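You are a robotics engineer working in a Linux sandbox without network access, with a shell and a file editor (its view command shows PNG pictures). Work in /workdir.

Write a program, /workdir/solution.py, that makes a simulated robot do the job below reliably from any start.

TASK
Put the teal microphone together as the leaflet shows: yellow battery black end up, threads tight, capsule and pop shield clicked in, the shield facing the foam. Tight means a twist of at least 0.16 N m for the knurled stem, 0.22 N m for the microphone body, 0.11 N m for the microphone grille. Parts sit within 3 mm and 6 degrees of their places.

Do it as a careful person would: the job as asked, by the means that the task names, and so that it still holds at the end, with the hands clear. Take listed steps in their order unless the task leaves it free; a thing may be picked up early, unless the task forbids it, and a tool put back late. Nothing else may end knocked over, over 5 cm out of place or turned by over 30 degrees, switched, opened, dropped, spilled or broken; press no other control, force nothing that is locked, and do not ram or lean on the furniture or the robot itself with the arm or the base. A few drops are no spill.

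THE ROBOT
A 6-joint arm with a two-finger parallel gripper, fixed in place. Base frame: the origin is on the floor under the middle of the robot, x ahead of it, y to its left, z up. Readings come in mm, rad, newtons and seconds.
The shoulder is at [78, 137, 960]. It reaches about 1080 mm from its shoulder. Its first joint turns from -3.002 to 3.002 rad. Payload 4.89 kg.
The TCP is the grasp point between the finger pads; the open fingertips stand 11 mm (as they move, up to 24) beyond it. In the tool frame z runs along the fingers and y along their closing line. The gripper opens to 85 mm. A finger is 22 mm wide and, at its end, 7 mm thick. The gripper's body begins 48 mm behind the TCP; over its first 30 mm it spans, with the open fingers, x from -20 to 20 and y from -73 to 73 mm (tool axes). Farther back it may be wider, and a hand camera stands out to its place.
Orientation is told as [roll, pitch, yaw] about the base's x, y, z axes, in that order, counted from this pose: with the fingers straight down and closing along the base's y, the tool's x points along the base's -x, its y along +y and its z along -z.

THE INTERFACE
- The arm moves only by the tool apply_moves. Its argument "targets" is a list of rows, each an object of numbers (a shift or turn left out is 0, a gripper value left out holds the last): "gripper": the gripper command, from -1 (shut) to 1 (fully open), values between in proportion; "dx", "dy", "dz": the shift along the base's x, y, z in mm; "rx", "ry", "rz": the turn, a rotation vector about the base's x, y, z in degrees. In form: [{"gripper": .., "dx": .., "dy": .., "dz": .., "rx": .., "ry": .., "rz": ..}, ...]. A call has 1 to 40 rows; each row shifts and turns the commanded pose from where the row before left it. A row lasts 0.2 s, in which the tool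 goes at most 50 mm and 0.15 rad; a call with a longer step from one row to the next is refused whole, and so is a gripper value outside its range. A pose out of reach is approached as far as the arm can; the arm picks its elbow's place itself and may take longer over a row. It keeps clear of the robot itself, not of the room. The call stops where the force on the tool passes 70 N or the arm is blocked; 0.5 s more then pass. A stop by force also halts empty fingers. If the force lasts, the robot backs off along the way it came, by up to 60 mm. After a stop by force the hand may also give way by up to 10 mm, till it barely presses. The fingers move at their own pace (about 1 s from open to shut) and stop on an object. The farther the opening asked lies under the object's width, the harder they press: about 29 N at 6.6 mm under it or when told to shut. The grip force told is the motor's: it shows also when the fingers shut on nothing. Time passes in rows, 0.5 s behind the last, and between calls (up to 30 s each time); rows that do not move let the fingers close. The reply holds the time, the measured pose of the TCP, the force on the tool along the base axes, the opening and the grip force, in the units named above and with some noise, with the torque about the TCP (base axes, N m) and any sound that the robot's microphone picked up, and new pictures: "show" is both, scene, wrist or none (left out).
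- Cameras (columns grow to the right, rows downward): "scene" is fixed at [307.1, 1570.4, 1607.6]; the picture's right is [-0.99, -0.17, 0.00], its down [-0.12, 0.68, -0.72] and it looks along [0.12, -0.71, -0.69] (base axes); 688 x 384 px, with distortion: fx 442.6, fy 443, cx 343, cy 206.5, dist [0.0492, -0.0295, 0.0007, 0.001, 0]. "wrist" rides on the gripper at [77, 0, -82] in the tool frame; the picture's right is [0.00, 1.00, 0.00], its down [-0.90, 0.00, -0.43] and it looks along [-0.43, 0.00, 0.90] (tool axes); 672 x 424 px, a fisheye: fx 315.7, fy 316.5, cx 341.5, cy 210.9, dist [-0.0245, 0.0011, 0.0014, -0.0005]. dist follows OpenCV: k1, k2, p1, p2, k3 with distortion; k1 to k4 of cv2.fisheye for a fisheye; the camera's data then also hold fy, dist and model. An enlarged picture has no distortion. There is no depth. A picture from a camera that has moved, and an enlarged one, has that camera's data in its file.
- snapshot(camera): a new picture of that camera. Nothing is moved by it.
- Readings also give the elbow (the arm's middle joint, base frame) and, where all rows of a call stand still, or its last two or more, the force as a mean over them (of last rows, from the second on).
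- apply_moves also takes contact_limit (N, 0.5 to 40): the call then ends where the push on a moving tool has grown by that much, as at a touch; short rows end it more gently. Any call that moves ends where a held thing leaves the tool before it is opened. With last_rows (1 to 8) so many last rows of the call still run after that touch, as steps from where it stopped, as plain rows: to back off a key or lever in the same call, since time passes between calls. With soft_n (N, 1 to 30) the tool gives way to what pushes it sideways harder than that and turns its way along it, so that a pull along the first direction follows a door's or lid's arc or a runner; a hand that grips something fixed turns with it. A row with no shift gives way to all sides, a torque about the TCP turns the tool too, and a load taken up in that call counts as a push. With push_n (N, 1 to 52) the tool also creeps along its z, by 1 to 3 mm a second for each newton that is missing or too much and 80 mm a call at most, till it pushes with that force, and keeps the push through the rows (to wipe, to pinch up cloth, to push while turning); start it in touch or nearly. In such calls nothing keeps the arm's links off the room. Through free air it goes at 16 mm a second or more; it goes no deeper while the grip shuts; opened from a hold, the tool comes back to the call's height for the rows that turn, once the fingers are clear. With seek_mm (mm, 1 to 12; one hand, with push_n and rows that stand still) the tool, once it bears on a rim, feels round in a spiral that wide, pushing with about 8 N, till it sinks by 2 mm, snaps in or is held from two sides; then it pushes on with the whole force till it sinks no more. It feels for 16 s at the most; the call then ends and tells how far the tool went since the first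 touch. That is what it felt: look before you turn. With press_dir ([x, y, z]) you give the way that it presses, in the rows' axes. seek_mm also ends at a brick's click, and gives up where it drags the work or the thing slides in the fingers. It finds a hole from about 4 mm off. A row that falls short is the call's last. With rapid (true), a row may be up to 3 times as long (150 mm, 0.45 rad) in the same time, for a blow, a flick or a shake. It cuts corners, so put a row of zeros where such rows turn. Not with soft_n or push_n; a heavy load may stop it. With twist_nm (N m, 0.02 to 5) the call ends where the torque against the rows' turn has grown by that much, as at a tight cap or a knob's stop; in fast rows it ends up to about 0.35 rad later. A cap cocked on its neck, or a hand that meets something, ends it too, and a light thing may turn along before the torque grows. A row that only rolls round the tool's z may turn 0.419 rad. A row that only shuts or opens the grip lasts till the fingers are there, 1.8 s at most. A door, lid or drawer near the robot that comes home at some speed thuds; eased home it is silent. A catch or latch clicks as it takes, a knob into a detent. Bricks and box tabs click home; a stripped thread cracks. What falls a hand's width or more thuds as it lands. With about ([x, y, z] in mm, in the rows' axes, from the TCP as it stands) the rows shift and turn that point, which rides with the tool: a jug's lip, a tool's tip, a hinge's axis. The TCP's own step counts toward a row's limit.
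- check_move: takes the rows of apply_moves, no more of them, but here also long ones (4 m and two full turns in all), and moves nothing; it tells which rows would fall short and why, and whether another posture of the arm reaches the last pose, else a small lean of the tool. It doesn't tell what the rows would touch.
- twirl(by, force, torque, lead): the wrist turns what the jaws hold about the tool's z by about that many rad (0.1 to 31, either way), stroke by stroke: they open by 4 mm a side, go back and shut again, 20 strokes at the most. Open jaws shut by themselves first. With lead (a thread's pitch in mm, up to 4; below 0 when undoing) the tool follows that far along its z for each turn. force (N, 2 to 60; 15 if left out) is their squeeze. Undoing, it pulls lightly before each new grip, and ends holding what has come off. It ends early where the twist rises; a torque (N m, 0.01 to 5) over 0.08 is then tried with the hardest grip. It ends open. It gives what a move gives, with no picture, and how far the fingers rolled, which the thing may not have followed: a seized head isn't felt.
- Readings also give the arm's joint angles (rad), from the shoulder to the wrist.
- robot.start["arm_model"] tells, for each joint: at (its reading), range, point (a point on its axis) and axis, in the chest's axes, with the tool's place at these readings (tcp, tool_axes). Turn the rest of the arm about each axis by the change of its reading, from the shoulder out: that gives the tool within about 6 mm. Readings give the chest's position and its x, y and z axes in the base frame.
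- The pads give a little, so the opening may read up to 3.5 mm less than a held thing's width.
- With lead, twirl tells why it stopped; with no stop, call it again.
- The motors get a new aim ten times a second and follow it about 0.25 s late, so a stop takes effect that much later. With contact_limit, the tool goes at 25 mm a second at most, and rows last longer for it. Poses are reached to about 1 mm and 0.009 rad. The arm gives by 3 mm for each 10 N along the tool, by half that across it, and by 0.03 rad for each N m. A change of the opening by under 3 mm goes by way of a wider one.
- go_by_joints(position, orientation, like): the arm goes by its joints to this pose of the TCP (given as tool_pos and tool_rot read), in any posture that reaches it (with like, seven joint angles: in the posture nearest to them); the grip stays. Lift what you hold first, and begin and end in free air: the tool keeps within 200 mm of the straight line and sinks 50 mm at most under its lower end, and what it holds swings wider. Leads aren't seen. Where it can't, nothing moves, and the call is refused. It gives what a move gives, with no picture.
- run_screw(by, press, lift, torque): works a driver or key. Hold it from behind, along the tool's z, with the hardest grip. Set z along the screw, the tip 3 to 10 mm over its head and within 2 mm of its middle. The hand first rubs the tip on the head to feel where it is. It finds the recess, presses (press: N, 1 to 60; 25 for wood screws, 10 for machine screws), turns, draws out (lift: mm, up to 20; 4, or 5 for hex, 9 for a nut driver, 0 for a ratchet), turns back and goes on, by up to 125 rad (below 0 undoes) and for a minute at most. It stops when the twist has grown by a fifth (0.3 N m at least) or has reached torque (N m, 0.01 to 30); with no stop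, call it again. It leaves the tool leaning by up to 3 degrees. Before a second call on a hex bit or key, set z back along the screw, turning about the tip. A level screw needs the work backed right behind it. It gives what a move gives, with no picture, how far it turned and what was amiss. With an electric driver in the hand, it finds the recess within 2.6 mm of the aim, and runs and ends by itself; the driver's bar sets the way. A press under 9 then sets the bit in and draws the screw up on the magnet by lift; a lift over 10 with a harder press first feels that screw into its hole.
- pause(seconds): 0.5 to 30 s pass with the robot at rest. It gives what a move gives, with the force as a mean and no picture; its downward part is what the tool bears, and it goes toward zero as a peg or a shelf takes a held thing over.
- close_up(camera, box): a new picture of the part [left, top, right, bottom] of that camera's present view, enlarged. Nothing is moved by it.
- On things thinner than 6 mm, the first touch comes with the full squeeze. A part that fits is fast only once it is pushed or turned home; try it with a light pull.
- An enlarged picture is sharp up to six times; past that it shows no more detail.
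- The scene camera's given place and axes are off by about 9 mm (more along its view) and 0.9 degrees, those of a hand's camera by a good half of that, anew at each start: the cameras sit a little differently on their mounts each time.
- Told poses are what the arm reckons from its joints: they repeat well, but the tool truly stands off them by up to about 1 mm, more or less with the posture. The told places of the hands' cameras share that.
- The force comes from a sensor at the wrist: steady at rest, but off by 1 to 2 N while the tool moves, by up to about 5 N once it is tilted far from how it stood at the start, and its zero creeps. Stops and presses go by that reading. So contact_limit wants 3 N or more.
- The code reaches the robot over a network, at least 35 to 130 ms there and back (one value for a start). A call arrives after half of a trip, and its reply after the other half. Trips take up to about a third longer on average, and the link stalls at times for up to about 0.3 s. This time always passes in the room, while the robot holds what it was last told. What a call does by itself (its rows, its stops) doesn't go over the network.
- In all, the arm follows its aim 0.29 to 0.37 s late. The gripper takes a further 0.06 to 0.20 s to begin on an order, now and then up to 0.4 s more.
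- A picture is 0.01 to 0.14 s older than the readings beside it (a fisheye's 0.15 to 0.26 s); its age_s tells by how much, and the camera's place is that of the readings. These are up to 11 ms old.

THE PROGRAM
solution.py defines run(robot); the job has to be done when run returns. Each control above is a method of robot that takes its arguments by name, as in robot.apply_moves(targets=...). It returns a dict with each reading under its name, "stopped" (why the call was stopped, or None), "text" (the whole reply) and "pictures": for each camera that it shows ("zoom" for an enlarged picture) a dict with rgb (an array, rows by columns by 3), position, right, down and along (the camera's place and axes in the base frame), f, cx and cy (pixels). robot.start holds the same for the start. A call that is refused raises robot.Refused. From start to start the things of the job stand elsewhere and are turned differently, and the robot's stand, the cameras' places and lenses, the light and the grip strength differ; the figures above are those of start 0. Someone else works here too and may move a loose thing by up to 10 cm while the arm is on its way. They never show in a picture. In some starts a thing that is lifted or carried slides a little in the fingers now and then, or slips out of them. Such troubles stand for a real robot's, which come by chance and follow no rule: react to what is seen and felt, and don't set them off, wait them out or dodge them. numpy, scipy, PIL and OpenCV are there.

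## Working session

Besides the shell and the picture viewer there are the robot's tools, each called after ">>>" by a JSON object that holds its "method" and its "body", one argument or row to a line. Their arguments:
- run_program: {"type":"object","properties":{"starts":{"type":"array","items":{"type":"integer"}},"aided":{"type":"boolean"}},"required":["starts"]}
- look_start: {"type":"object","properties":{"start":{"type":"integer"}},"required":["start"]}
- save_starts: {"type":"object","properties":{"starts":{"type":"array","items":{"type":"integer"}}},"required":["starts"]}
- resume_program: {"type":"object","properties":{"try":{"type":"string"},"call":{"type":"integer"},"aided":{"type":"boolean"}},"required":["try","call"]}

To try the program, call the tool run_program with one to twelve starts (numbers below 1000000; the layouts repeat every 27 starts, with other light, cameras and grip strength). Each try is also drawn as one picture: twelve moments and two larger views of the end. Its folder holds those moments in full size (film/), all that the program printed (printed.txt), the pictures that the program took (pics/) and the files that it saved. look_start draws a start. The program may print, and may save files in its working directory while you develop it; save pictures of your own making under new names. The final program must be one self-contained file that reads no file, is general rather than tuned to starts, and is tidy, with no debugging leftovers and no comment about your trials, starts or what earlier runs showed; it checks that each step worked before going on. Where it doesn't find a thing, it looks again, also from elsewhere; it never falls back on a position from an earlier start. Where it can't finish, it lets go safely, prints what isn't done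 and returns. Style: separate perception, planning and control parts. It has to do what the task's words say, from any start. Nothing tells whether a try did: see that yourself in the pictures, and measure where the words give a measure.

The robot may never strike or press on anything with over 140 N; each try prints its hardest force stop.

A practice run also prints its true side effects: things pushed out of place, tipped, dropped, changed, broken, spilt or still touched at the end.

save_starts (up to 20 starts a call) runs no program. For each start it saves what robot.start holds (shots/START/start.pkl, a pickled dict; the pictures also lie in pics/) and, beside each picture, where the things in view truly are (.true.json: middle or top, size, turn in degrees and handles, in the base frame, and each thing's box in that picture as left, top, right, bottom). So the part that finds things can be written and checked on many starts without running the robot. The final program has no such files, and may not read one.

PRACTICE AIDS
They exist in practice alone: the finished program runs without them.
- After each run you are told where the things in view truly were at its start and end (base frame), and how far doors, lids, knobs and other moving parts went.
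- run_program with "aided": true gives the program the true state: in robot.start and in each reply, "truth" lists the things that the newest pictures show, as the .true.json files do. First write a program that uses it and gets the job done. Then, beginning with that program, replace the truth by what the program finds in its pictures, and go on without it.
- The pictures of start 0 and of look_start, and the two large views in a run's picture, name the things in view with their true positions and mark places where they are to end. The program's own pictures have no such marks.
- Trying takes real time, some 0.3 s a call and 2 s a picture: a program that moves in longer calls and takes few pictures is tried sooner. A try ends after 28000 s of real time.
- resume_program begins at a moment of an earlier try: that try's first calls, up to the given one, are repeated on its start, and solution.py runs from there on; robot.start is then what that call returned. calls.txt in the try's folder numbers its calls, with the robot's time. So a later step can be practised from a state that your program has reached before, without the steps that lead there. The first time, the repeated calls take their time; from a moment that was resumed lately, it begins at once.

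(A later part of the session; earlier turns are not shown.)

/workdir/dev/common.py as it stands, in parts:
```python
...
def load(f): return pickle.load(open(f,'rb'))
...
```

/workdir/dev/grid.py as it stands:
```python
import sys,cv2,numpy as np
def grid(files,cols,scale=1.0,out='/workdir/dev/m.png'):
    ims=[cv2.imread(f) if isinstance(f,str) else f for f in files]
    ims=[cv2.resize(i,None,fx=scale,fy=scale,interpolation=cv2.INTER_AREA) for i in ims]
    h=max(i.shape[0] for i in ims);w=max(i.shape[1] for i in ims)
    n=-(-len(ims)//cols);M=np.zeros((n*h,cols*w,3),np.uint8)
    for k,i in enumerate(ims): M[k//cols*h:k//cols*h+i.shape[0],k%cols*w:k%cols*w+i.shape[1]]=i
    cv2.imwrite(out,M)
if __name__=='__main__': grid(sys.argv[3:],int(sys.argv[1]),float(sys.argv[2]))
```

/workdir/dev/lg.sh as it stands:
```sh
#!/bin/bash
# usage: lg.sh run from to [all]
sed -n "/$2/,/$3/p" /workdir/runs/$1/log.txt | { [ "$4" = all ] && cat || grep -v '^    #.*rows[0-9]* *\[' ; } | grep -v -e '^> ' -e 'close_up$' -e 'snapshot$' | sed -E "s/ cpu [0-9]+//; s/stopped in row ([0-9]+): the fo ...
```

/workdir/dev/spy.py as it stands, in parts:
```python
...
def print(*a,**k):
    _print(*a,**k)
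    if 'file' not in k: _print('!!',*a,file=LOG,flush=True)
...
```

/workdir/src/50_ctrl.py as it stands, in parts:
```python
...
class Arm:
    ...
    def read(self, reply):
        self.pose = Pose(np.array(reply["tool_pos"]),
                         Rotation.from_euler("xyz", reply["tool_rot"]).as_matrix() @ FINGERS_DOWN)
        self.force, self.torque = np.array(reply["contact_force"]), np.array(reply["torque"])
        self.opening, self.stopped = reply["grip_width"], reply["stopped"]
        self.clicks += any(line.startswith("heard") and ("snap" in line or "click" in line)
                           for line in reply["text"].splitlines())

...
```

```bash
cd /workdir; cat src/60_job.py
```

```text
# ======================================================================== the job

class Job:
    """Builds the microphone part by part, and checks each step before it goes on."""
    TIGHTER = 1.6           # threads are tightened to this many times the twist that counts as tight
    HOVER = 22.0            # height over its mouth at which a held part is lined up

    def __init__(self, robot):
        self.arm = Arm(robot)
        self.eyes = Eyes(self.arm)
        self.plan = Planner(Reach(robot.start), self.arm.mount)
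        self.bench, self.done = None, []
        self.part = self.held = self.taken_from = None      # what the hand holds, its pose in the tool, its old place

    def run(self):
        self.retry("looking round", self.survey)
        for part in ORDER:
            self.retry(part.name, self.mount, part)
            self.done.append(part)
            if part is STEM:
                self.retry("turning the foot", self.turn_foot)

    def retry(self, name, step, *arguments):
        for tries_left in (4, 3, 2, 1, 0):
            try:
                return step(*arguments)
            except Trouble as trouble:
                print(f"{name}: {trouble}")
                self.free_hand()
                if not tries_left:
                    raise

    def mount(self, part):
        if part not in self.bench.mounted:
            self.fetch(part)
            self.insert(part)
            self.let_go(part)
        if part.thread:
            self.inspect(part, part.thread)
            self.screw(part)
        self.inspect(part)

    # ---- moving

    def travel(self, goal, opening=None):
        """Goes to a pose by a free way, and comes to rest there."""
        arm, load = self.arm, self.part and (self.part, self.held)
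        if goal is None:
            raise Trouble("that place is out of reach")
        width = self.part.width if load else max(opening or 0, arm.opening)
        way = self.plan.space(self.part).route(arm.aim, goal, width, load)
        arrived = arm.follow(way, opening=None if load else opening, rest=2)
        self.check_grip()
        if not arrived:
            raise Trouble(f"the hand was stopped on its way: {arm.stopped}")

    def check_grip(self):
        arm = self.arm
        if self.part and (arm.opening < 0.55 * self.part.width or "left the tool" in (arm.stopped or "")):
            self.bench.lose(self.part, arm.pose.p)
            self.part = None
            raise Trouble("it slipped out of the fingers")

    def reach_down(self, grip):
        """The last stretch to a grip, slowly enough to stop at a touch."""
        if not self.arm.go_exactly(grip, pace=5, contact_limit=6, rest=2):
            raise Trouble("the hand touched something on its way down")

    def close_on(self, part):
        self.arm.set_opening(0)
        if not -4 < self.arm.opening - part.width < 3:
            raise Trouble("the fingers did not close on it")

    def leave(self, part):
        """Opens the fingers and lifts them clear of a part."""
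        self.arm.set_opening(self.plan.release(part))
        self.arm.rise(part.height - part.tips + 22, pace=15, rest=2)

    def free_hand(self):
        """Sets down whatever the hand holds, and lifts the open hand clear."""
        arm = self.arm
        if self.part:
            with suppress(Trouble):
                self.carry_back()
        with suppress(Trouble):
            if self.part:
                part, self.part = self.part, None
                self.bench.lose(part, arm.pose.p)
                arm.rise(self.bench.desk - 12 - (arm.pose @ self.held).p[2], pace=2.5, contact_limit=4)
            arm.set_opening(min(MAX_OPENING, arm.opening + 12))
            arm.rise(float(np.clip((self.bench.desk if self.bench else USUAL_DESK) + 300 - arm.aim.p[2], 0, 70)), pace=15)

    def carry_back(self):
        """Brings the held part to just over the place where it stood."""
        arm, part, place = self.arm, self.part, self.taken_from
        self.travel((place @ self.held.inverse()).shifted(UP * 45))
        self.measure_held()
        arm.go_exactly(aligned(arm.pose, part, self.held, place).shifted(UP * 25))

    def withdraw(self):
        if self.bench:
            outward = self.plan.reach.outward(self.bench.foot.p)
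            self.travel(self.plan.lookout(self.bench.foot.p - 150 * heading(outward), 450, outward, 0))

    # ---- finding things

    def look_down(self, point):
        self.travel(self.plan.lookout(point, 430, self.plan.reach.outward(point), -10 * DEG),
                    None if self.part else MAX_OPENING)
        return self.eyes.wide()

    def places_to_look(self):
        """Where the room camera sees parts, then all round in front of the robot."""
        middle = np.r_[self.plan.reach.base[:2], USUAL_DESK]
        yield from work_areas(View(self.arm.robot.start["pictures"]["scene"]), middle)[:3]
        yield from work_areas(View(self.arm.snapshot("scene")), middle)[:2]
        for swing in sorted(np.arange(-120, 121, 30) * DEG, key=abs):
            yield middle + 750 * heading(swing)

    def find_foot(self):
        for point in self.places_to_look():
            view = self.look_down(point)
            for score, place in search([view], FOOT, [Pose(point)], 450, 2):
                socket = find_socket([view], place)[0]
                if score > 0.3 and view.colour_match(SOCKET, socket, np.zeros((1, 3)))[0] > 0.4:
                    self.eyes.white = view.white
                    return place
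        raise Trouble("the microphone's foot is nowhere to be seen")

    def survey(self):
        """Finds the foot, calibrates the wrist camera on it, and maps the parts and whatever else stands about."""
        eyes, plan = self.eyes, self.plan
        foot, pairs, close = self.find_foot(), [], []
        for station in plan.stereo_stations(foot):
            pairs.append([])
            for pose in station:
                self.travel(pose)
                pairs[-1].append(eyes.wide())
        for yaw in (-90 * DEG, 90 * DEG):
            self.travel(plan.lookout(foot.p, 420, plan.reach.outward(foot.p) + yaw, 0))
            close.append(eyes.close(foot.out(FOOT.cloud), 30))
        wide = sum(pairs, [])
        eyes.error, foot = calibrate(wide + close, foot, 10)
        self.bench = bench = plan.bench = Bench(foot, find_socket(close, foot)[0], loose=find_parts(wide[:6:2], foot))
        bench.others = other_things(pairs, bench.things(), bench.desk)
        for pose in plan.near_views():
            self.travel(pose)
            close.append(eyes.close(foot.out(FOOT.cloud), 8))
        eyes.error, bench.foot = calibrate(close, foot, 10)
        felt = bench.foot.shifted(UP * self.feel_height())
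        close.append(eyes.close(bench.foot.out(FOOT.cloud), 8))
        eyes.error, bench.foot = calibrate(close, felt, 0.05)
        bench.socket = find_socket(close, bench.foot)[0]
        bench.loose = {part: place.shifted(UP * (bench.desk - foot.p[2])) for part, place in bench.loose.items()}

    def feel_height(self):
        """Touches the foot with the fingertips; gives how much higher it stands than it was seen."""
        arm, touch = self.arm, self.plan.touch()
        if touch is None:
            return 0.0
        self.travel(touch.shifted(UP * 70), 0)
        arm.set_opening(0)
        arm.go_exactly(touch.shifted(UP * 12), pace=5, contact_limit=6)
        if arm.stopped or arm.go(touch.shifted(-UP * 12), pace=0.8, contact_limit=3):
            raise Trouble("the foot is not where it was seen")
        higher = arm.pose.p[2] - touch.p[2]
        arm.rise(20, pace=10)
        arm.rise(50, opening=MAX_OPENING, rest=6)
        return higher

    def keep_track(self):
        """Notes which of the loose parts have been moved since they were last seen."""
        view, bench = self.eyes.wide(), self.bench
        for part, place in list(bench.loose.items()):
            match, seen = view.evidence(part, place, grid(EAST, NORTH, 4, 2))
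            if match.max() > 0.2 or seen.mean() < 0.5 or part is SHIELD:
                continue
            for score, there in search([view], part, [place], 120):
                if score > 0.35 and not overlaps(part, there, bench.things()):
                    bench.loose[part] = there
                    break

    def find(self, part):
        """Looks for a part: near where it last was, then from other places all round the foot."""
        bench = self.bench
        outward = self.plan.reach.outward(bench.foot.p)
        points = [bench.last_seen.get(part, bench.foot.p)] + [
            bench.foot.p + side * heading(outward + np.pi / 2) + ahead * heading(outward)
            for ahead in (-30, 150, -200) for side in (0, -230, 230)]
        for point in points:
            view = self.look_down(point)
            for score, place in search([view], part, stances(part, point), 300):
                if score > 0.1 and not overlaps(part, place, bench.things()):
                    place = self.eyes.confirm(part, place, 6, bench.things())
                    if place:
                        bench.loose[part] = place
                        return
        raise Trouble("it is nowhere to be seen")

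    def check_foot(self, view):
        """Measures the foot in a view; tells whether it is still where it was."""
        bench = self.bench
        view.screens = bench.stack()[1:] + ([(self.part, self.arm.pose @ self.held)] if self.part else [])
        place, share = fit_level([view], FOOT, bench.foot, 5)
        view.screens = []
        if share < 0.5 or apart(place.p, bench.foot.p) > 3:
            return False
        bench.move_foot(place)
        return True

    def check_socket(self):
        """Measures the socket from near by; tells whether it is still where it was."""
        bench = self.bench
        place = self.eyes.confirm(SOCKET, bench.socket, 4, bench.stack() + [(self.part, self.arm.pose @ self.held)])
        bench.socket = place or bench.socket
        return place is not None

    def follow_foot(self):
        """Finds the foot and its socket again, in case it has been moved."""
        bench = self.bench
        self.arm.wait(2)
        for side in (0, 120, -120):
            point = bench.foot.p + side * heading(self.plan.reach.outward(bench.foot.p) + np.pi / 2)
            for _, place in search([self.look_down(point)], FOOT, [bench.foot], 150, 1):
                view = self.eyes.close(place.out(FOOT.cloud), 12)
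                bench.move_foot(fit_level([view], FOOT, place, 8)[0])
                if self.check_foot(view):
                    socket, share = find_socket([view], bench.foot)
                    if self.eyes.convincing(view, SOCKET, socket, share):
                        bench.socket = socket
                        return
        raise Trouble("the foot is nowhere to be seen")

    # ---- taking a part

    def stays(self, part, span, tolerance):
        """Measures a loose part afresh; tells whether it is where it was thought to be."""
        bench = self.bench
        before = bench.loose[part]
        place = self.eyes.confirm(part, before, span, bench.things())
        if place:
            bench.loose[part] = place
        return bool(place) and apart(place.out(part.middle), before.out(part.middle)) < tolerance

    def approach(self, part):
        """Brings the open fingers round a part; tells whether the part stayed put meanwhile."""
        arm, bench = self.arm, self.bench
        before, grip = bench.loose[part], self.plan.pick(part)
        near = UP * (part.height - part.tips + 22)
        self.travel(grip.shifted(near + UP * 60), self.plan.opening(part))
        self.keep_track()
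        if bench.loose[part] is not before:
            return False
        if self.plan.space(part).shaft(grip, self.plan.opening(part), 90) < 2:
            raise Trouble("something has been put in the way")
        arm.go(grip.shifted(near), rest=4)
        if not self.stays(part, 10, 7):
            return False
        grip = bench.loose[part] @ before.inverse() @ grip
        arm.go(grip.shifted(near), rest=1)
        self.reach_down(grip)
        if part is SHIELD or self.stays(part, 4, 2.5):
            return True
        arm.go(grip.shifted(near))
        return False

    def fetch(self, part):
        arm, bench = self.arm, self.bench
        for _ in range(4):
            if part not in bench.loose:
                self.find(part)
            if self.approach(part):
                break
            arm.wait(2)
            bench.lose(part, bench.loose[part].p)
        else:
            raise Trouble("it does not stay where it is seen")
        self.close_on(part)
        place = bench.loose.pop(part)
        across = arm.pose.R[:, 1]
        centred = place.shifted(across * ((arm.pose.p - place.out(UP * part.tips)) @ across))
        self.part, self.held, self.taken_from = part, arm.pose.inverse() @ centred, place
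        arm.go(arm.aim.shifted(place.axis * 20 if part is SHIELD else UP * 20), pace=7)
        self.check_grip()
        arm.rise(25)
        self.check_grip()

    # ---- mounting it

    def measure_held(self, *also):
        """Measures how the part sits in the fingers, in a view that also shows the given points."""
        arm, part = self.arm, self.part
        place = arm.pose @ self.held
        view = self.eyes.close(np.vstack([place.out(part.cloud), *also]), 8)
        view.screens = self.bench.stack()
        place, share = fit_held(view, part, place)
        if not self.eyes.convincing(view, part, place, share):
            raise Trouble("it is not to be seen in the fingers")
        self.held = arm.pose.inverse() @ place
        return view

    def height_held(self):
        """How far the held part's underside is above the desk."""
        return (self.arm.pose @ self.held).p[2] - self.bench.desk

    def line_up(self, part):
        """Brings the held part over its mouth; gives the tool's pose that has it at its seat."""
        arm, bench = self.arm, self.bench
        for _ in range(3):
            room, pose = self.plan.setting(part, self.held, bench.seat(part))
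            if room < 1:
                raise Trouble("there is no room for the hand at the microphone")
            self.travel(pose.shifted(UP * (part.mouth + self.HOVER - part.seat)))
            arm.wait(0.5)
            view = self.measure_held(bench.foot.out(FOOT.cloud))
            if self.check_foot(view) and (part is not SHIELD or self.check_socket()):
                return aligned(arm.pose, part, self.held, bench.seat(part))
            self.follow_foot()
        raise Trouble("the foot does not stay where it is seen")

    def deepest(self, part, seated):
        """How far over its seat a part can be brought while it is held."""
        if part is not BATTERY:
            return part.thread
        corners = seated.out(np.array([[x, 0, fingertip(part.width)] for x in (-11, 11)]))
        return max(0.0, self.bench.seat(BODY).p[2] + BODY.height + 2.5 - corners[:, 2].min())

    def lower(self, part, seated):
        """Lowers a lined-up part onto the microphone, feeling for the way in; tells whether it went in."""
        arm = self.arm
        stop, mouth, clicks = self.deepest(part, seated), part.mouth - part.seat, arm.clicks

        def short():
            self.check_grip()
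            return self.height_held() - part.seat - stop

        arm.go_exactly(seated.shifted(UP * (mouth + 11)), pace=8)
        arm.go_exactly(seated.shifted(UP * (mouth + 3)), pace=4)
        beyond = 0 if part is BATTERY else 8
        arm.go_exactly(seated.shifted(UP * (stop - beyond)), pace=2.0 if mouth - stop > 16 else 1.2, contact_limit=4)
        if part.clicks and arm.clicks > clicks:
            return True
        if abs(short()) > 2.2:
            self.measure_held()
        if part is BATTERY:
            if self.height_held() > part.mouth - 12:
                arm.press(5, seek_mm=3)
                self.check_grip()
                self.measure_held()
            return self.height_held() < part.mouth - 12
        if short() > (4 if part.clicks else 2.2):
            arm.press(8, seek_mm=4)
        if not part.clicks:
            return abs(short()) < 2.5
        if arm.clicks == clicks and abs(short()) < 6:
            arm.press(16, rows=8)
        return arm.clicks > clicks or (abs(short()) < 4 and self.sits_fast())

    def sits_fast(self):
        """Tries the held part with a light pull."""
        arm = self.arm
        arm.go_exactly(arm.pose, rest=2)
        down = arm.aim
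        came_up = arm.rise(4, pace=0.3, contact_limit=3)
        if not came_up:
            arm.go(down)
        return not came_up

    def insert(self, part):
        for _ in range(3):
            if self.lower(part, self.line_up(part)):
                return
            self.arm.rise(part.mouth + self.HOVER - self.height_held(), pace=8)
        raise Trouble("it does not go in")

    def let_go(self, part):
        """Leaves a part on the microphone, a threaded one with a first bit of a turn."""
        arm, bench = self.arm, self.bench
        if part.thread:
            arm.follow([arm.aim.turned(-UP * angle, bench.foot.p).shifted(-UP * angle)
                        for angle in np.arange(1, 9) * 5 * DEG], twist_nm=0.1)
        self.part = None
        bench.mounted.append(part)
        arm.set_opening(self.plan.release(part))
        arm.rise(bench.seat(part, part.thread).p[2] + part.height + 44 - arm.aim.p[2], pace=15, rest=2)

    def screw(self, part):
        """Runs a part down its thread in long strokes with a light grip, then tightens it."""
        arm, stroke = self.arm, self.plan.stroke(part)
        self.travel(stroke[0].shifted(UP * (part.height - part.tips + 25)), self.plan.release(part))
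        self.reach_down(stroke[0])
        yaw, turned = self.plan.reach.yaw, 0.0
        while turned < 12 * np.pi:
            arm.set_opening(part.width - 4)
            through = arm.follow([pose.shifted(-UP * 0.05 * i) for i, pose in enumerate(stroke)], twist_nm=0.09)
            turned += yaw(stroke[0]) - yaw(arm.pose) + 0.3
            self.stroke_back(part, stroke)
            if not through:
                if self.tighten(part, stroke):
                    return self.leave(part)
                self.stroke_back(part, stroke)
        raise Trouble("its thread does not get tight")

    def stroke_back(self, part, stroke):
        arm, yaw = self.arm, self.plan.reach.yaw
        arm.set_opening(self.plan.release(part))
        back = [pose for pose in stroke[::-1] if yaw(pose) > yaw(arm.pose) - 2 * DEG] or stroke[:1]
        arm.go_exactly(back[0])
        arm.follow(back[1:], rest=2)

    def tighten(self, part, stroke):
        """Turns on in small steps with the full grip; tells whether the twist rose to that of a tight thread."""
        arm, axis = self.arm, self.bench.foot.p
        zero, peak = arm.twist(axis), 0.0
        self.close_on(part)
        for step in range(min(30, 3 * (len(stroke) - 1))):
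            arm.go(arm.aim.turned(-UP * 2.5 * DEG, axis), rest=2)
            peak = max(peak, arm.twist(axis) - zero)
            if peak > self.TIGHTER * part.twist:
                return True
            if step >= 7 and peak < 0.085:
                return False
        return peak > 1.25 * part.twist

    def turn_foot(self):
        """Turns the foot, lifted by its tight stem, if the hand could not bring the shield to the socket."""
        arm, angle = self.arm, self.plan.foot_turn()
        if not angle:
            return
        stroke = self.plan.stroke(STEM)[::1 if angle < 0 else -1][:2 + int(abs(angle) / (8 * DEG))]
        self.travel(stroke[0].shifted(UP * 65), self.plan.release(STEM))
        self.reach_down(stroke[0])
        self.close_on(STEM)
        arm.follow([pose.shifted(UP * 8) for pose in stroke[:1] * 3 + stroke], rest=2)
        arm.rise(-12, pace=1, contact_limit=5)
        self.leave(STEM)
        self.follow_foot()

    def inspect(self, part, allowance=0.0):
        """Checks in a picture that a part sits at its seat, or at most `allowance` above it."""
        bench = self.bench
        place = self.eyes.seated(part, bench.seat(part), bench.stack())
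        if place is None:
            self.follow_foot()
            place = self.eyes.seated(part, bench.seat(part), bench.stack())
        if place is None:
            bench.lose(part, bench.foot.p)
            raise Trouble("it is not on the microphone")
        off = bench.seat(part).inverse() @ place
        if off.p[2] > allowance + 2.5 or Rotation.from_matrix(off.R).magnitude() > 5 * DEG:
            if not part.thread:
                bench.lose(part, place.p)
                bench.loose[part] = place
            raise Trouble("it does not sit right")


def run(robot):
    job = Job(robot)
    try:
        job.run()
        print("The microphone is assembled.")
    except Trouble:
        print("Stopped. Not mounted: " + ", ".join(part.name for part in ORDER if part not in job.done) + ".")
    with suppress(Trouble):
        job.withdraw()
```

```bash
cd /workdir; cat dev/spy.py dev/common.py dev/resume.py dev/ed.py; ls runs/013_start11 | head -30; cat runs/013_start11/printed.txt
```

```text
# ---- development wrapper
import pickle, time, traceback
NAMES={'round microphone foot':FOOT,'knurled stem':STEM,'shock mount':MOUNT,'microphone body':BODY,'yellow battery':BATTERY,'microphone capsule':CAPSULE,'microphone grille':GRILLE,'foam cover':FOAM,'pop shield':SHIELD}
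INV={v:k for k,v in NAMES.items()}
np.set_printoptions(suppress=True,linewidth=200)
LOG=open('log.txt','w')
def log(*a): print(*a,file=LOG,flush=True)
class Spy:
    def __init__(s,robot): s.r=robot; s.start=robot.start; s.T={}; s.Refused=robot.Refused; s.n=0; s.clock=0; s.rec=[]; s.note(robot.start)
    def note(s,r):
        s.last=r; s.clock=r.get('clock',s.clock)
        for t in r.get('truth') or []: s.T[t['name']]=t
        return r
    def __getattr__(s,k):
        def call(**kw):
            r=s.note(getattr(s.r,k)(**kw)); s.n+=1
            if k=='apply_moves':
                T=kw['targets']; heard=[l for l in r['text'].splitlines() if l.startswith('heard')]
                log('    #%d t%.0f rows%d'%(s.n,s.clock,len(T)),{a:b for a,b in kw.items() if a not in('targets','press_dir')} or '','g%.0f'%((T[0]['gripper']+1)*42.5) if 'gripper' in T[0] else '',r['tool_pos'],'yaw%.1f'%(r['tool_rot'][2]/DEG),'F',r['contact_force'],'tz',r['torque'][2],'w',r['grip_width'],r['finger_force'],r['stopped'] or '',heard or '')
            elif r.get('pictures'):
                log('    #%d %s'%(s.n,k))
                if KEEP and s.n>KEEPFROM: pickle.dump(dict(pic=list(r['pictures'].values())[0],tool=(JOB.arm.pose.p,JOB.arm.pose.R),w=JOB.arm.opening,truth=dict(s.T),tag=k,err=(JOB.eyes.error.p,JOB.eyes.error.R),white=JOB.eyes.white),open('p%03d.pkl'%s.n,'wb'))
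            return r
        return call
KEEP=True; KEEPFROM=0
def terr(part,place):
    t=SPY.T.get(INV.get(part))
    if place is None: return None
    return '%s lean %.1f'%(place.p.round(1),place.lean/DEG)+(' err %s tilt %s'%((place.out(part.middle*(1.2 if part is FOOT else 1))-t['centre']).round(1),t['tilt']) if t else '')
def trace(cls,name,after=None):
    f=getattr(cls,name)
    def g(self,*a,**k):
        log('>',name,*[x.name for x in a if isinstance(x,Part)],'#%d'%SPY.n); t=time.process_time()
        r=f(self,*a,**k)
        if after: log('<',name,after(self,r,*a),'cpu %.0f'%(time.process_time()-t))
        return r
    setattr(cls,name,g)
def state(j):
    b=j.bench; P=lambda p:(p.p,p.R)
    return dict(foot=P(b.foot),socket=P(b.socket),others=b.others,loose={k.name:P(v) for k,v in b.loose.items()},mounted=[p.name for p in b.mounted],err=P(j.eyes.error),white=j.eyes.white,aim=P(j.arm.aim),start={k:v for k,v in SPY.start.items()})
_mount=Job.mount
def mount(self,part):
    pickle.dump(state(self),open('state_%s.pkl'%part.name.split()[-1],'wb')); pickle.dump(dict(SPY.T),open('truth_%s.pkl'%part.name.split()[-1],'wb')); log('=====',part.name,'#%d t%.0f'%(SPY.n,SPY.clock)); return _mount(self,part)
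Job.mount=mount
trace(Job,'survey',lambda j,r:'\n'+'\n'.join('   %s %s'%(p.name,terr(p,q)) for p,q in j.bench.things())+'\n others %d cam %s %s'%(len(j.bench.others),j.eyes.error.p.round(1),Rotation.from_matrix(j.eyes.error.R).as_rotvec(degrees=True).round(2)))
trace(Eyes,'confirm',lambda e,r,part,*a:terr(part,r))
trace(Job,'measure_held',lambda j,r,*a:(terr(j.part,j.arm.pose@j.held),'held',j.held.p.round(1)))
trace(Job,'check_foot',lambda j,r,*a:(r,terr(FOOT,j.bench.foot)))
trace(Job,'lower',lambda j,r,*a:(r,'h %.1f'%j.height_held()))
_ti=Job.tighten; _tw=Arm.twist; TW=[]
def twist(self,p): TW.append(_tw(self,p)); return TW[-1]
Arm.twist=twist
def tighten(self,*a):
    TW.clear(); r=_ti(self,*a); log('< tighten',r,' '.join('%.0f'%(100*(t-TW[0])) for t in TW[1:])); return r
Job.tighten=tighten
trace(Job,'inspect',lambda j,r,part,*a:SPY.T.get(INV[part]))
trace(Eyes,'seated',lambda e,r,part,seat,*a:r and ((r.p-seat.p).round(1),Rotation.from_matrix(r.R@seat.R.T).as_rotvec(degrees=True).round(1)))
trace(Job,'feel_height',lambda j,r:'desk %.1f seen %.1f'%(j.bench.desk+r,j.bench.desk))
trace(Planner,'foot_turn',lambda p,r:r/DEG)
trace(Job,'sits_fast',lambda j,r:r)
trace(Planner,'pick',lambda p,r,part:'tilt %.0f yaw %.0f room %.0f'%(180-r.lean/DEG,p.reach.yaw(r)/DEG,p.space(part).shaft(r,p.opening(part),100)))
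trace(Planner,'stroke',lambda p,r,part:'tilt %.0f yaw %.0f..%.0f'%(180-r[0].lean/DEG,p.reach.yaw(r[0])/DEG,p.reach.yaw(r[-1])/DEG))
for n in('find','follow_foot','free_hand','let_go','screw','keep_track'): trace(Job,n)
_conv=Eyes.convincing
def conv(view,part,place,share):
    z=np.zeros((1,3)); log('  ?',part.name,'share %.2f colour %.2f ev %.2f'%(share,view.colour_match(part,place,z)[0],view.evidence(part,place,z)[0][0])); return _conv(view,part,place,share)
Eyes.convincing=staticmethod(conv)
_init=Job.__init__
def init(self,robot):
    global JOB; JOB=self; _init(self,robot)
Job.__init__=init
_print=print
def print(*a,**k):
    _print(*a,**k)
    if 'file' not in k: _print('!!',*a,file=LOG,flush=True)
_run=run
def run(robot):
    global SPY; SPY=Spy(robot)
    try: _run(SPY)
    except Exception: print(traceback.format_exc())
    import resource; print('clock %.0f calls %d cpu %.0f rss %.0f'%(SPY.clock,SPY.n,time.process_time(),resource.getrusage(0).ru_maxrss/1024))
import sys,pickle,glob,os,time
sys.path.insert(0,'/workdir/dev')
from grid import grid as montage
exec(''.join(open(f).read() for f in sorted(glob.glob('/workdir/src/[1-5]*.py'))))
NAMES={'round microphone foot':FOOT,'knurled stem':STEM,'shock mount':MOUNT,'microphone body':BODY,'yellow battery':BATTERY,'microphone capsule':CAPSULE,'microphone grille':GRILLE,'foam cover':FOAM,'pop shield':SHIELD}
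INV={v:k for k,v in NAMES.items()}; BYN={p.name:p for p in INV}
SETS=sorted(glob.glob('/workdir/runs/00[89]_*/data.pkl'))
def load(f): return pickle.load(open(f,'rb'))
def sid(f): return f.split('start')[-1].split('/')[0]
def tplace(d,part):
    t=d['truth'][INV[part]]; return Pose(np.array(t['centre'])-UP*t['size'][2]/2,turn(UP*t['yaw']*DEG))
def mkview(d,err=None,white=None):
    v=View(d['pic'],(Pose(*d['tool']),d['w']) if d['tag']!='scene' else None,white); v.camera=v.told@err if err else v.told; v.rgb=d['pic']['rgb']; return v
def draw(v,part,place,im=None,col=(0,255,0)):
    im=np.ascontiguousarray(np.uint8(255*(v.rgb/255)**.7)[:,:,::-1]) if im is None else im
    pts,n=v.outline(part,place); P=place.out(pts); s=v.shows(P)
    for u,ok in zip(v.pixels(P),s): cv2.circle(im,tuple(np.int32(u*16)),20,col if ok else (0,0,255),-1,cv2.LINE_AA,4)
    return im
def cal(f):
    e=pickle.load(open(f'/workdir/dev/cal{sid(f)}.pkl','rb')); return Pose(*e[:2]),e[2]
np.set_printoptions(suppress=True,linewidth=200)

def loadstate(f):
    s=load(f); P=lambda t:Pose(*t)
    b=Bench(P(s['foot']),P(s['socket']),s['others'],{BYN[k]:P(v) for k,v in s['loose'].items()},[BYN[n] for n in s['mounted']])
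    st=s['start']; pose=Pose(np.array(st['tool_pos']),Rotation.from_euler('xyz',st['tool_rot']).as_matrix()@FINGERS_DOWN)
    pl=Planner(Reach(st),pose.inverse()@told_camera(st['pictures']['wrist'])); pl.bench=b
    return s,pl
def plot_map(pl,centre,size=400,extra=()):
    k=900/(2*size); im=np.full((900,900,3),255,np.uint8); b=pl.bench
    def px(p): return (int(450-(p[1]-centre[1])*k),int(450-(p[0]-centre[0])*k))
    for p in b.others[np.argsort(b.others[:,2])]:
        c=cv2.applyColorMap(np.uint8([[np.clip((p[2]-b.desk)/300*255,0,255)]]),cv2.COLORMAP_JET)[0,0].tolist(); cv2.circle(im,px(p),2,c,-1)
    for part,place in b.things():
        cv2.circle(im,px(place.p),int(part.radius*k),(0,0,0),1); cv2.putText(im,part.name[:9],px(place.p),0,.4,(0,0,0))
    for p in extra: cv2.circle(im,px(p),2,(255,0,255),-1)
    return im

# ---- resume wrapper
def _resume(self):
    import os
    s=pickle.load(open(STATE,'rb')); P=lambda t:Pose(*t); BYN={p.name:p for p in INV}
    self.plan=Planner(Reach(s['start']),self.arm.mount if 0 else Arm(type('R',(),{'start':s['start']})).mount)
    self.arm.mount=self.plan.mount
    self.bench=self.plan.bench=Bench(P(s['foot']),P(s['socket']),s['others'],{BYN[k]:P(v) for k,v in s['loose'].items()},[BYN[n] for n in s['mounted']])
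    self.eyes.error,self.eyes.white=P(s['err']),s['white']; self.done=list(self.bench.mounted)
    for part in ORDER:
        if part not in self.done:
            self.retry(part.name,self.mount,part); self.done.append(part)
Job.run=_resume
_run2=run
def run(robot):
    s=pickle.load(open(STATE,'rb')); live=robot.start
    class R:
        Refused=robot.Refused
        start={**s['start'],**{k:v for k,v in live.items() if k!='pictures'}}
        def __getattr__(self,k): return getattr(robot,k)
    _run2(R())
def sub(f,a,b):
    f='/workdir/src/'+f if '/' not in f else f
    s=open(f).read(); assert s.count(a)==1,(f,a,s.count(a)); open(f,'w').write(s.replace(a,b))
def between(f,a,b,new):
    f='/workdir/src/'+f if '/' not in f else f
    s=open(f).read(); assert s.count(a)==1,(f,a,s.count(a)); i=s.index(a); j=s.index(b,i+1); open(f,'w').write(s[:i]+new+s[j:])
calls.txt
film
film.png
log.txt
p002.pkl
p004.pkl
p006.pkl
p008.pkl
p010.pkl
p012.pkl
p014.pkl
p016.pkl
p018.pkl
p020.pkl
p022.pkl
p024.pkl
p026.pkl
p028.pkl
p030.pkl
p032.pkl
p034.pkl
p036.pkl
p038.pkl
p040.pkl
p047.pkl
p049.pkl
p051.pkl
p054.pkl
p062.pkl
p063.pkl
knurled stem: it slipped out of the fingers
knurled stem: it is nowhere to be seen
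knurled stem: it is nowhere to be seen
knurled stem: it is nowhere to be seen
knurled stem: it is nowhere to be seen
Stopped. Not mounted: knurled stem, shock mount, body, battery, capsule, grille, foam cover, pop shield.
clock 413 calls 348 cpu 147 rss 568
```

```bash
cd /workdir; W=220 dev/lg.sh 013_start11 '< feel' 'nowhere' all | head -60; echo; grep -n -B14 -A14 'slipped' runs/013_start5/log.txt | cut -c1-230
```

```text
< feel_height desk 759.7 seen 759.3
< survey 
 foot [519.2 790.7 759.7] lean 0.0 err [ 0.2 -0.3 -0.3] tilt 0
 socket [483.6 752.7 779.7] lean 0.0
 grille [429.3 701.4 759.7] lean 0.0 err [ 1.3 -1.6 -0.3] tilt 0
 foam cover [385.1 867.9 759.7] lean 0.0 err [ 1.1 -0.1 -0.4] tilt 0
 shock mount [649.9 707.3 759.7] lean 0.0 err [-0.1 -1.7 -0.3] tilt 0
 capsule [618.3 563.4 759.7] lean 0.0 err [ 1.3 -0.6 -0.1] tilt 0
 battery [645.4 632.4 759.7] lean 0.0 err [ 0.4 -0.6 -0.5] tilt 0
 body [538.9 623.4 759.7] lean 0.0 err [-0.1 0.4 -0.5] tilt 0
 knurled stem [611.6 498.9 759.7] lean 0.0 err [ 1.6 -2.1 -0.4] tilt 0
 pop shield [730.2 551.8 764.4] lean 2.4 err [ 0.7 -0.8 -0.5] tilt 3
 others 14380 cam [-0.4 1.9 9.6] [-0.56 -0.01 -0.35]
===== knurled stem #47 t112
< pick tilt 15 yaw 42 room 21
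 #48 t120 rows15 g43 [609.6, 496.9, 921.4] yaw42.2 F [-0.3, 0.1, -0.2] tz -0.03 w 42.9 0.0 
 #50 t122 rows6 [609.6, 496.9, 861.7] yaw42.2 F [0.0, 0.0, -0.5] tz 0.0 w 42.9 0.0 
 ? knurled stem share 0.95 colour 1.00 ev 0.56
< confirm [610. 501.5 759.7] lean 0.0 err [-0. 0.5 -0.4] tilt 0
 #52 t124 rows2 [607.8, 499.2, 861.7] yaw42.2 F [0.0, -0.4, -0.4] tz 0.01 w 42.9 0.0 
 #53 t128 rows15 {contact_limit: 6} [608.0, 499.4, 799.1] yaw42.2 F [-0.1, 0.2, -0.3] tz -0.03 w 42.9 0.1 
 ? knurled stem share 0.94 colour 0.79 ev 0.47
< confirm [610.2 501.7 759.7] lean 0.0 err [ 0.2 0.7 -0.4] tilt 0
 #55 t129 rows1 g0 [608.0, 499.4, 799.3] yaw41.8 F [-0.1, 0.2, -0.1] tz 0.0 w 24.8 27.1 
 #56 t130 rows3 [607.9, 498.9, 818.8] yaw41.8 F [0.3, -0.3, -2.1] tz 0.0 w 24.8 27.3 
 #57 t132 rows1 [607.9, 499.5, 844.1] yaw41.8 F [0.5, -0.3, -2.0] tz -0.01 w 24.8 26.9 
 #58 t134 rows15 [573.5, 609.8, 910.7] yaw48.6 F [-0.8, 0.3, -1.8] tz -0.02 w 0.0 20.1 stopped in row 8: the held thing left the tool; the commanded pose is now the measured one 
!! knurled stem: it slipped out of the fingers
 #59 t135 rows1 g12 [575.1, 605.6, 911.2] yaw48.3 F [0.1, -0.1, -0.3] tz -0.02 w 11.9 0.0 
 #60 t137 rows5 [575.4, 605.9, 981.1] yaw48.3 F [0.5, 0.3, -0.7] tz -0.02 w 11.9 0.0 
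===== knurled stem #60 t137
 #61 t140 rows10 g85 [556.4, 583.8, 1096.5] yaw49.7 F [0.8, -0.8, -0.1] tz -0.03 w 85.1 0.1 
 ? knurled stem share 0.41 colour 0.97 ev 0.20
< confirm None
 ? knurled stem share 0.61 colour 0.91 ev 0.22
< confirm [630. 485.4 759.7] lean 0.0 err [-8. 19.4 13.6] tilt 90
< pick tilt 15 yaw 40 room 27
 #65 t146 rows12 g43 [629.1, 479.9, 921.7] yaw40.0 F [0.2, -0.3, -0.4] tz 0.0 w 43.2 0.0 
 #67 t148 rows6 [629.4, 480.0, 861.5] yaw40.0 F [0.0, -0.1, -0.4] tz 0.0 w 43.2 0.1 
 ? knurled stem share 0.25 colour 0.91 ev 0.01
< confirm None
 #70 t155 rows13 g85 [643.9, 492.3, 1096.5] yaw39.9 F [0.5, -0.2, -0.5] tz -0.02 w 85.1 0.1 
 ? knurled stem share 0.27 colour 0.97 ev 0.22
< confirm None
 ? knurled stem share 0.18 colour 0.95 ev 0.14
< confirm None
 ? knurled stem share 0.22 colour 0.97 ev 0.15
< confirm None
 #75 t159 rows10 g85 [446.6, 659.0, 1096.6] yaw59.5 F [0.4, -0.7, -0.4] tz 0.0 w 85.1 0.0 
 ? knurled stem share 0.40 colour 0.95 ev 0.17
< confirm None
 ? knurled stem share 0.17 colour 0.96 ev 0.11
< confirm None
 ? knurled stem share 0.19 colour 0.96 ev 0.11
< confirm None
 #80 t163 rows8 g85 [601.3, 540.0, 1096.4] yaw45.1 F [0.9, -1.1, -0.2] tz -0.03 w 85.1 0.0 
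 ? knurled stem share 0.57 colour 0.99 ev 0.23
< confirm [625.3 487.9 759.7] lean 0.0 err [-12.7 21.9 13.6] tilt 90
< pick tilt 15 yaw 41 room 25
 #83 t169 rows11 g43 [625.2, 481.9, 922.1] yaw40.2 F [0.2, 0.2, -0.3] tz 0.0 w 43.6 0.1 

201-> confirm body #126
202-    #127 close_up
203-  ? body share 0.98 colour 0.72 ev 0.65
204-< confirm [384.7 536.3 759.8] lean 0.0 err [-0.3 -0.7 -0.4] tilt 0 cpu 0
205-    #128 t300 rows2   [384.1, 536.8, 886.2] yaw58.5 F [0.6, -0.4, 0.4] tz 0.01 w 60.3 0.0  
206-    #129 t304 rows16 {'contact_limit': 6}  [384.5, 536.5, 820.7] yaw59.0 F [0.2, -0.5, 0.4] tz 0.01 w 60.3 0.2  
207-> confirm body #129
208-    #130 close_up
209-  ? body share 0.93 colour 0.72 ev 0.62
210-< confirm [385.  536.3 759.8] lean 0.0 err [-0.  -0.7 -0.4] tilt 0 cpu 0
211-    #131 t306 rows1  g0 [384.6, 536.4, 820.7] yaw59.0 F [0.2, -0.1, 0.7] tz 0.02 w 42.0 26.0  
212-    #132 t308 rows3   [384.2, 536.4, 840.0] yaw59.0 F [-0.6, -0.2, -2.2] tz -0.01 w 42.0 25.4  
213-    #133 t309 rows1   [384.1, 536.1, 865.8] yaw59.0 F [0.9, -1.0, 0.4] tz 0.0 w 33.6 0.8  
214-    #134 t310 rows10   [385.7, 535.7, 868.4] yaw59.0 F [0.1, 0.7, 0.0] tz 0.0 w 0.0 20.5 stopped in row 1: the held thing left the tool; the commanded pose is now the measured one 
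215:!! body: it slipped out of the fingers
216-> free_hand #134
217-    #135 t311 rows1  g12 [385.8, 535.7, 868.6] yaw59.0 F [0.3, 0.3, 0.2] tz 0.0 w 12.0 0.0  
218-    #136 t313 rows5   [386.1, 536.1, 938.8] yaw59.0 F [-0.2, -0.1, 0.7] tz -0.02 w 12.0 0.0  
219-===== body #136 t313
220-> find body #136
221-    #137 t316 rows9  g85 [417.6, 588.8, 1097.2] yaw58.5 F [-0.1, -0.6, 0.3] tz -0.02 w 85.2 0.0  
222-    #138 snapshot
223-> confirm body #138
224-    #139 close_up
225-  ? body share 0.97 colour 0.82 ev 0.77
226-< confirm [387.8 530.8 759.8] lean 0.0 err [-0.2 -1.2 -0.4] tilt 0 cpu 0
227-> pick body #139
228-< pick tilt 0 yaw 58 room 40 cpu 2
229-    #140 t321 rows9  g60 [388.1, 531.5, 947.2] yaw58.5 F [0.0, -0.4, 0.5] tz 0.03 w 60.3 0.1  
```

```bash
cd /workdir; grep -n -B4 'not to be seen' runs/013_start0/log.txt | cut -c1-200; grep -h '  ? ' runs/013_*/log.txt | awk '{n=NF; print $0}' | sort | awk '{key=$2" "$3; s=$(NF-4); c=$(NF-2); if(s<0.72||c<0.6) print}' | head -60; cat runs/013_*/printed.txt
```

```text
83-    #58 t135 rows10   [480.2, 603.7, 851.4] yaw-0.7 F [0.3, -0.4, -1.3] tz 0.01 w 24.4 29.3  
84-> measure_held #59
85-    #60 close_up
86-  ? knurled stem share 0.86 colour 0.38 ev 0.22
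87:!! knurled stem: it is not to be seen in the fingers
--
125-    #80 t172 rows10   [483.1, 605.0, 848.2] yaw-0.6 F [0.2, 0.0, -2.0] tz 0.02 w 24.4 28.8  
126-> measure_held #81
127-    #82 close_up
128-  ? knurled stem share 0.86 colour 0.44 ev 0.26
129:!! knurled stem: it is not to be seen in the fingers
--
167-    #102 t209 rows10   [481.4, 603.3, 851.6] yaw-1.0 F [0.4, 0.4, -1.1] tz 0.02 w 24.4 28.5  
168-> measure_held #103
169-    #104 close_up
170-  ? knurled stem share 0.82 colour 0.36 ev 0.22
171:!! knurled stem: it is not to be seen in the fingers
  ? body share 0.92 colour 0.53 ev 0.47
  ? foam cover share 0.69 colour 0.98 ev 0.73
  ? foam cover share 0.70 colour 0.93 ev 0.59
  ? grille share 0.18 colour 0.97 ev 0.02
  ? knurled stem share 0.05 colour 1.00 ev 0.21
  ? knurled stem share 0.07 colour 0.84 ev 0.19
  ? knurled stem share 0.07 colour 0.84 ev 0.19
  ? knurled stem share 0.07 colour 0.97 ev 0.09
  ? knurled stem share 0.07 colour 1.00 ev 0.08
  ? knurled stem share 0.07 colour 1.00 ev 0.15
  ? knurled stem share 0.08 colour 0.82 ev 0.17
  ? knurled stem share 0.08 colour 0.84 ev 0.18
  ? knurled stem share 0.08 colour 1.00 ev 0.15
  ? knurled stem share 0.09 colour 0.84 ev 0.18
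  ? knurled stem share 0.10 colour 0.96 ev 0.13
  ? knurled stem share 0.12 colour 1.00 ev 0.12
  ? knurled stem share 0.13 colour 0.95 ev 0.04
  ? knurled stem share 0.15 colour 0.92 ev 0.14
  ? knurled stem share 0.15 colour 0.99 ev 0.04
  ? knurled stem share 0.16 colour 0.96 ev 0.09
  ? knurled stem share 0.16 colour 1.00 ev 0.14
  ? knurled stem share 0.17 colour 0.96 ev 0.10
  ? knurled stem share 0.17 colour 0.96 ev 0.11
  ? knurled stem share 0.17 colour 0.96 ev 0.11
  ? knurled stem share 0.17 colour 0.99 ev 0.12
  ? knurled stem share 0.17 colour 1.00 ev 0.14
  ? knurled stem share 0.18 colour 0.92 ev 0.06
  ? knurled stem share 0.18 colour 0.95 ev 0.14
  ? knurled stem share 0.18 colour 0.95 ev 0.15
  ? knurled stem share 0.18 colour 0.95 ev 0.15
  ? knurled stem share 0.18 colour 0.95 ev 0.15
  ? knurled stem share 0.18 colour 0.96 ev 0.09
  ? knurled stem share 0.18 colour 0.96 ev 0.10
  ? knurled stem share 0.18 colour 0.96 ev 0.10
  ? knurled stem share 0.18 colour 0.96 ev 0.15
  ? knurled stem share 0.18 colour 0.98 ev 0.14
  ? knurled stem share 0.18 colour 0.99 ev 0.12
  ? knurled stem share 0.18 colour 1.00 ev 0.13
  ? knurled stem share 0.19 colour 0.89 ev 0.10
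  ? knurled stem share 0.19 colour 0.93 ev 0.08
  ? knurled stem share 0.19 colour 0.95 ev 0.14
  ? knurled stem share 0.19 colour 0.95 ev 0.15
  ? knurled stem share 0.19 colour 0.95 ev 0.15
  ? knurled stem share 0.19 colour 0.95 ev 0.16
  ? knurled stem share 0.19 colour 0.96 ev 0.09
  ? knurled stem share 0.19 colour 0.96 ev 0.11
  ? knurled stem share 0.19 colour 0.96 ev 0.16
  ? knurled stem share 0.19 colour 0.97 ev 0.12
  ? knurled stem share 0.19 colour 0.97 ev 0.14
  ? knurled stem share 0.19 colour 0.99 ev 0.12
  ? knurled stem share 0.19 colour 0.99 ev 0.14
  ? knurled stem share 0.20 colour 0.90 ev 0.09
  ? knurled stem share 0.20 colour 0.95 ev 0.16
  ? knurled stem share 0.20 colour 0.96 ev 0.12
  ? knurled stem share 0.20 colour 0.96 ev 0.15
  ? knurled stem share 0.20 colour 0.97 ev 0.16
  ? knurled stem share 0.20 colour 0.98 ev 0.15
  ? knurled stem share 0.21 colour 0.96 ev 0.09
  ? knurled stem share 0.21 colour 0.96 ev 0.10
  ? knurled stem share 0.21 colour 0.96 ev 0.10
knurled stem: it is not to be seen in the fingers
knurled stem: it is not to be seen in the fingers
knurled stem: it is not to be seen in the fingers
The microphone is assembled.
clock 818 calls 377 cpu 145 rss 625
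knurled stem: it slipped out of the fingers
knurled stem: it is nowhere to be seen
knurled stem: it is nowhere to be seen
knurled stem: it is nowhere to be seen
knurled stem: it is nowhere to be seen
Stopped. Not mounted: knurled stem, shock mount, body, battery, capsule, grille, foam cover, pop shield.
clock 413 calls 348 cpu 147 rss 568
The microphone is assembled.
clock 687 calls 303 cpu 127 rss 628
looking round: the foot does not show where it was
The microphone is assembled.
clock 805 calls 356 cpu 212 rss 610
The microphone is assembled.
clock 683 calls 307 cpu 110 rss 546
body: it slipped out of the fingers
The microphone is assembled.
clock 755 calls 332 cpu 138 rss 597
The microphone is assembled.
clock 732 calls 323 cpu 131 rss 607
```

View /workdir/runs/013_start11/film.png

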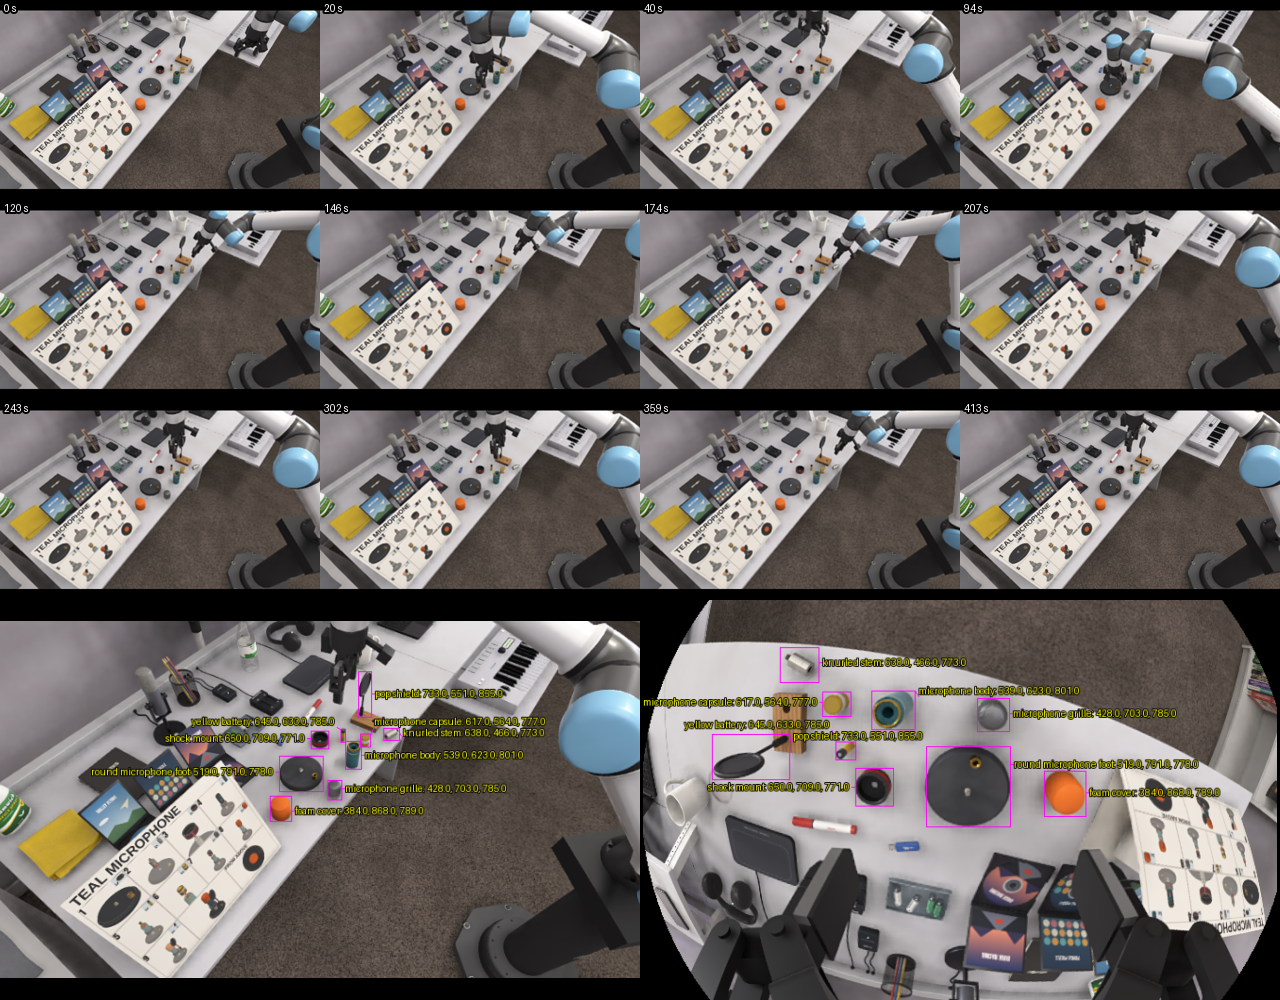

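```bash
cd /workdir; cat > dev/t_a.py <<'E'
exec(open('/workdir/dev/common.py').read())
ims=[]
for f in ['013_start0/p060','013_start0/p124','013_start11/p062','013_start11/p066','013_start11/p068']:
    if not os.path.exists(f'/workdir/runs/{f}.pkl'): print('no',f); continue
    d=load(f'/workdir/runs/{f}.pkl'); ims.append(cv2.resize(d['pic']['rgb'][:,:,::-1],None,fx=424/d['pic']['rgb'].shape[0],fy=424/d['pic']['rgb'].shape[0]))
    print(f,d['pic']['rgb'].shape)
top=np.hstack(ims[:2]+ims[4:5]); bot=np.hstack(ims[2:4]); w=max(top.shape[1],bot.shape[1])
pad=lambda a:np.pad(a,((0,0),(0,w-a.shape[1]),(0,0)))
cv2.imwrite('/tmp/a.png',np.vstack([pad(top),pad(bot)]))
s=load('/workdir/runs/013_start11/state_stem.pkl'); print(s['start']['arm_model']['range'])
E
OMP_NUM_THREADS=1 python3 dev/t_a.py; grep -h ' g0 ' runs/013_start3/log.txt | awk '{print $(NF-1),$NF}' | tr '\n' ';'; cat dev/grid.py
```

```text
013_start0/p060 (672, 672, 3)
no 013_start0/p124
013_start11/p062 (424, 672, 3)
013_start11/p066 (424, 672, 3)
013_start11/p068 (672, 672, 3)
[[-2.96706, 2.96706], [-1.65806, 1.95477], [0.0, 0.0], [0.03491, 2.86234], [-1.15192, 4.76475], [-2.96706, 2.96706], [-3.05433, 3.05433]]
0.0 30.8;0.0 30.8;24.3 42.9;24.3 43.0;57.8 41.8;42.2 41.4;42.2 42.1;14.1 42.5;29.6 42.6;41.0 41.4;42.2 41.8;57.4 41.1;8.0 42.3;import sys,cv2,numpy as np
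def grid(files,cols,scale=1.0,out='/workdir/dev/m.png'):
    ims=[cv2.imread(f) if isinstance(f,str) else f for f in files]
    ims=[cv2.resize(i,None,fx=scale,fy=scale,interpolation=cv2.INTER_AREA) for i in ims]
    h=max(i.shape[0] for i in ims);w=max(i.shape[1] for i in ims)
    n=-(-len(ims)//cols);M=np.zeros((n*h,cols*w,3),np.uint8)
    for k,i in enumerate(ims): M[k//cols*h:k//cols*h+i.shape[0],k%cols*w:k%cols*w+i.shape[1]]=i
    cv2.imwrite(out,M)
if __name__=='__main__': grid(sys.argv[3:],int(sys.argv[1]),float(sys.argv[2]))
```

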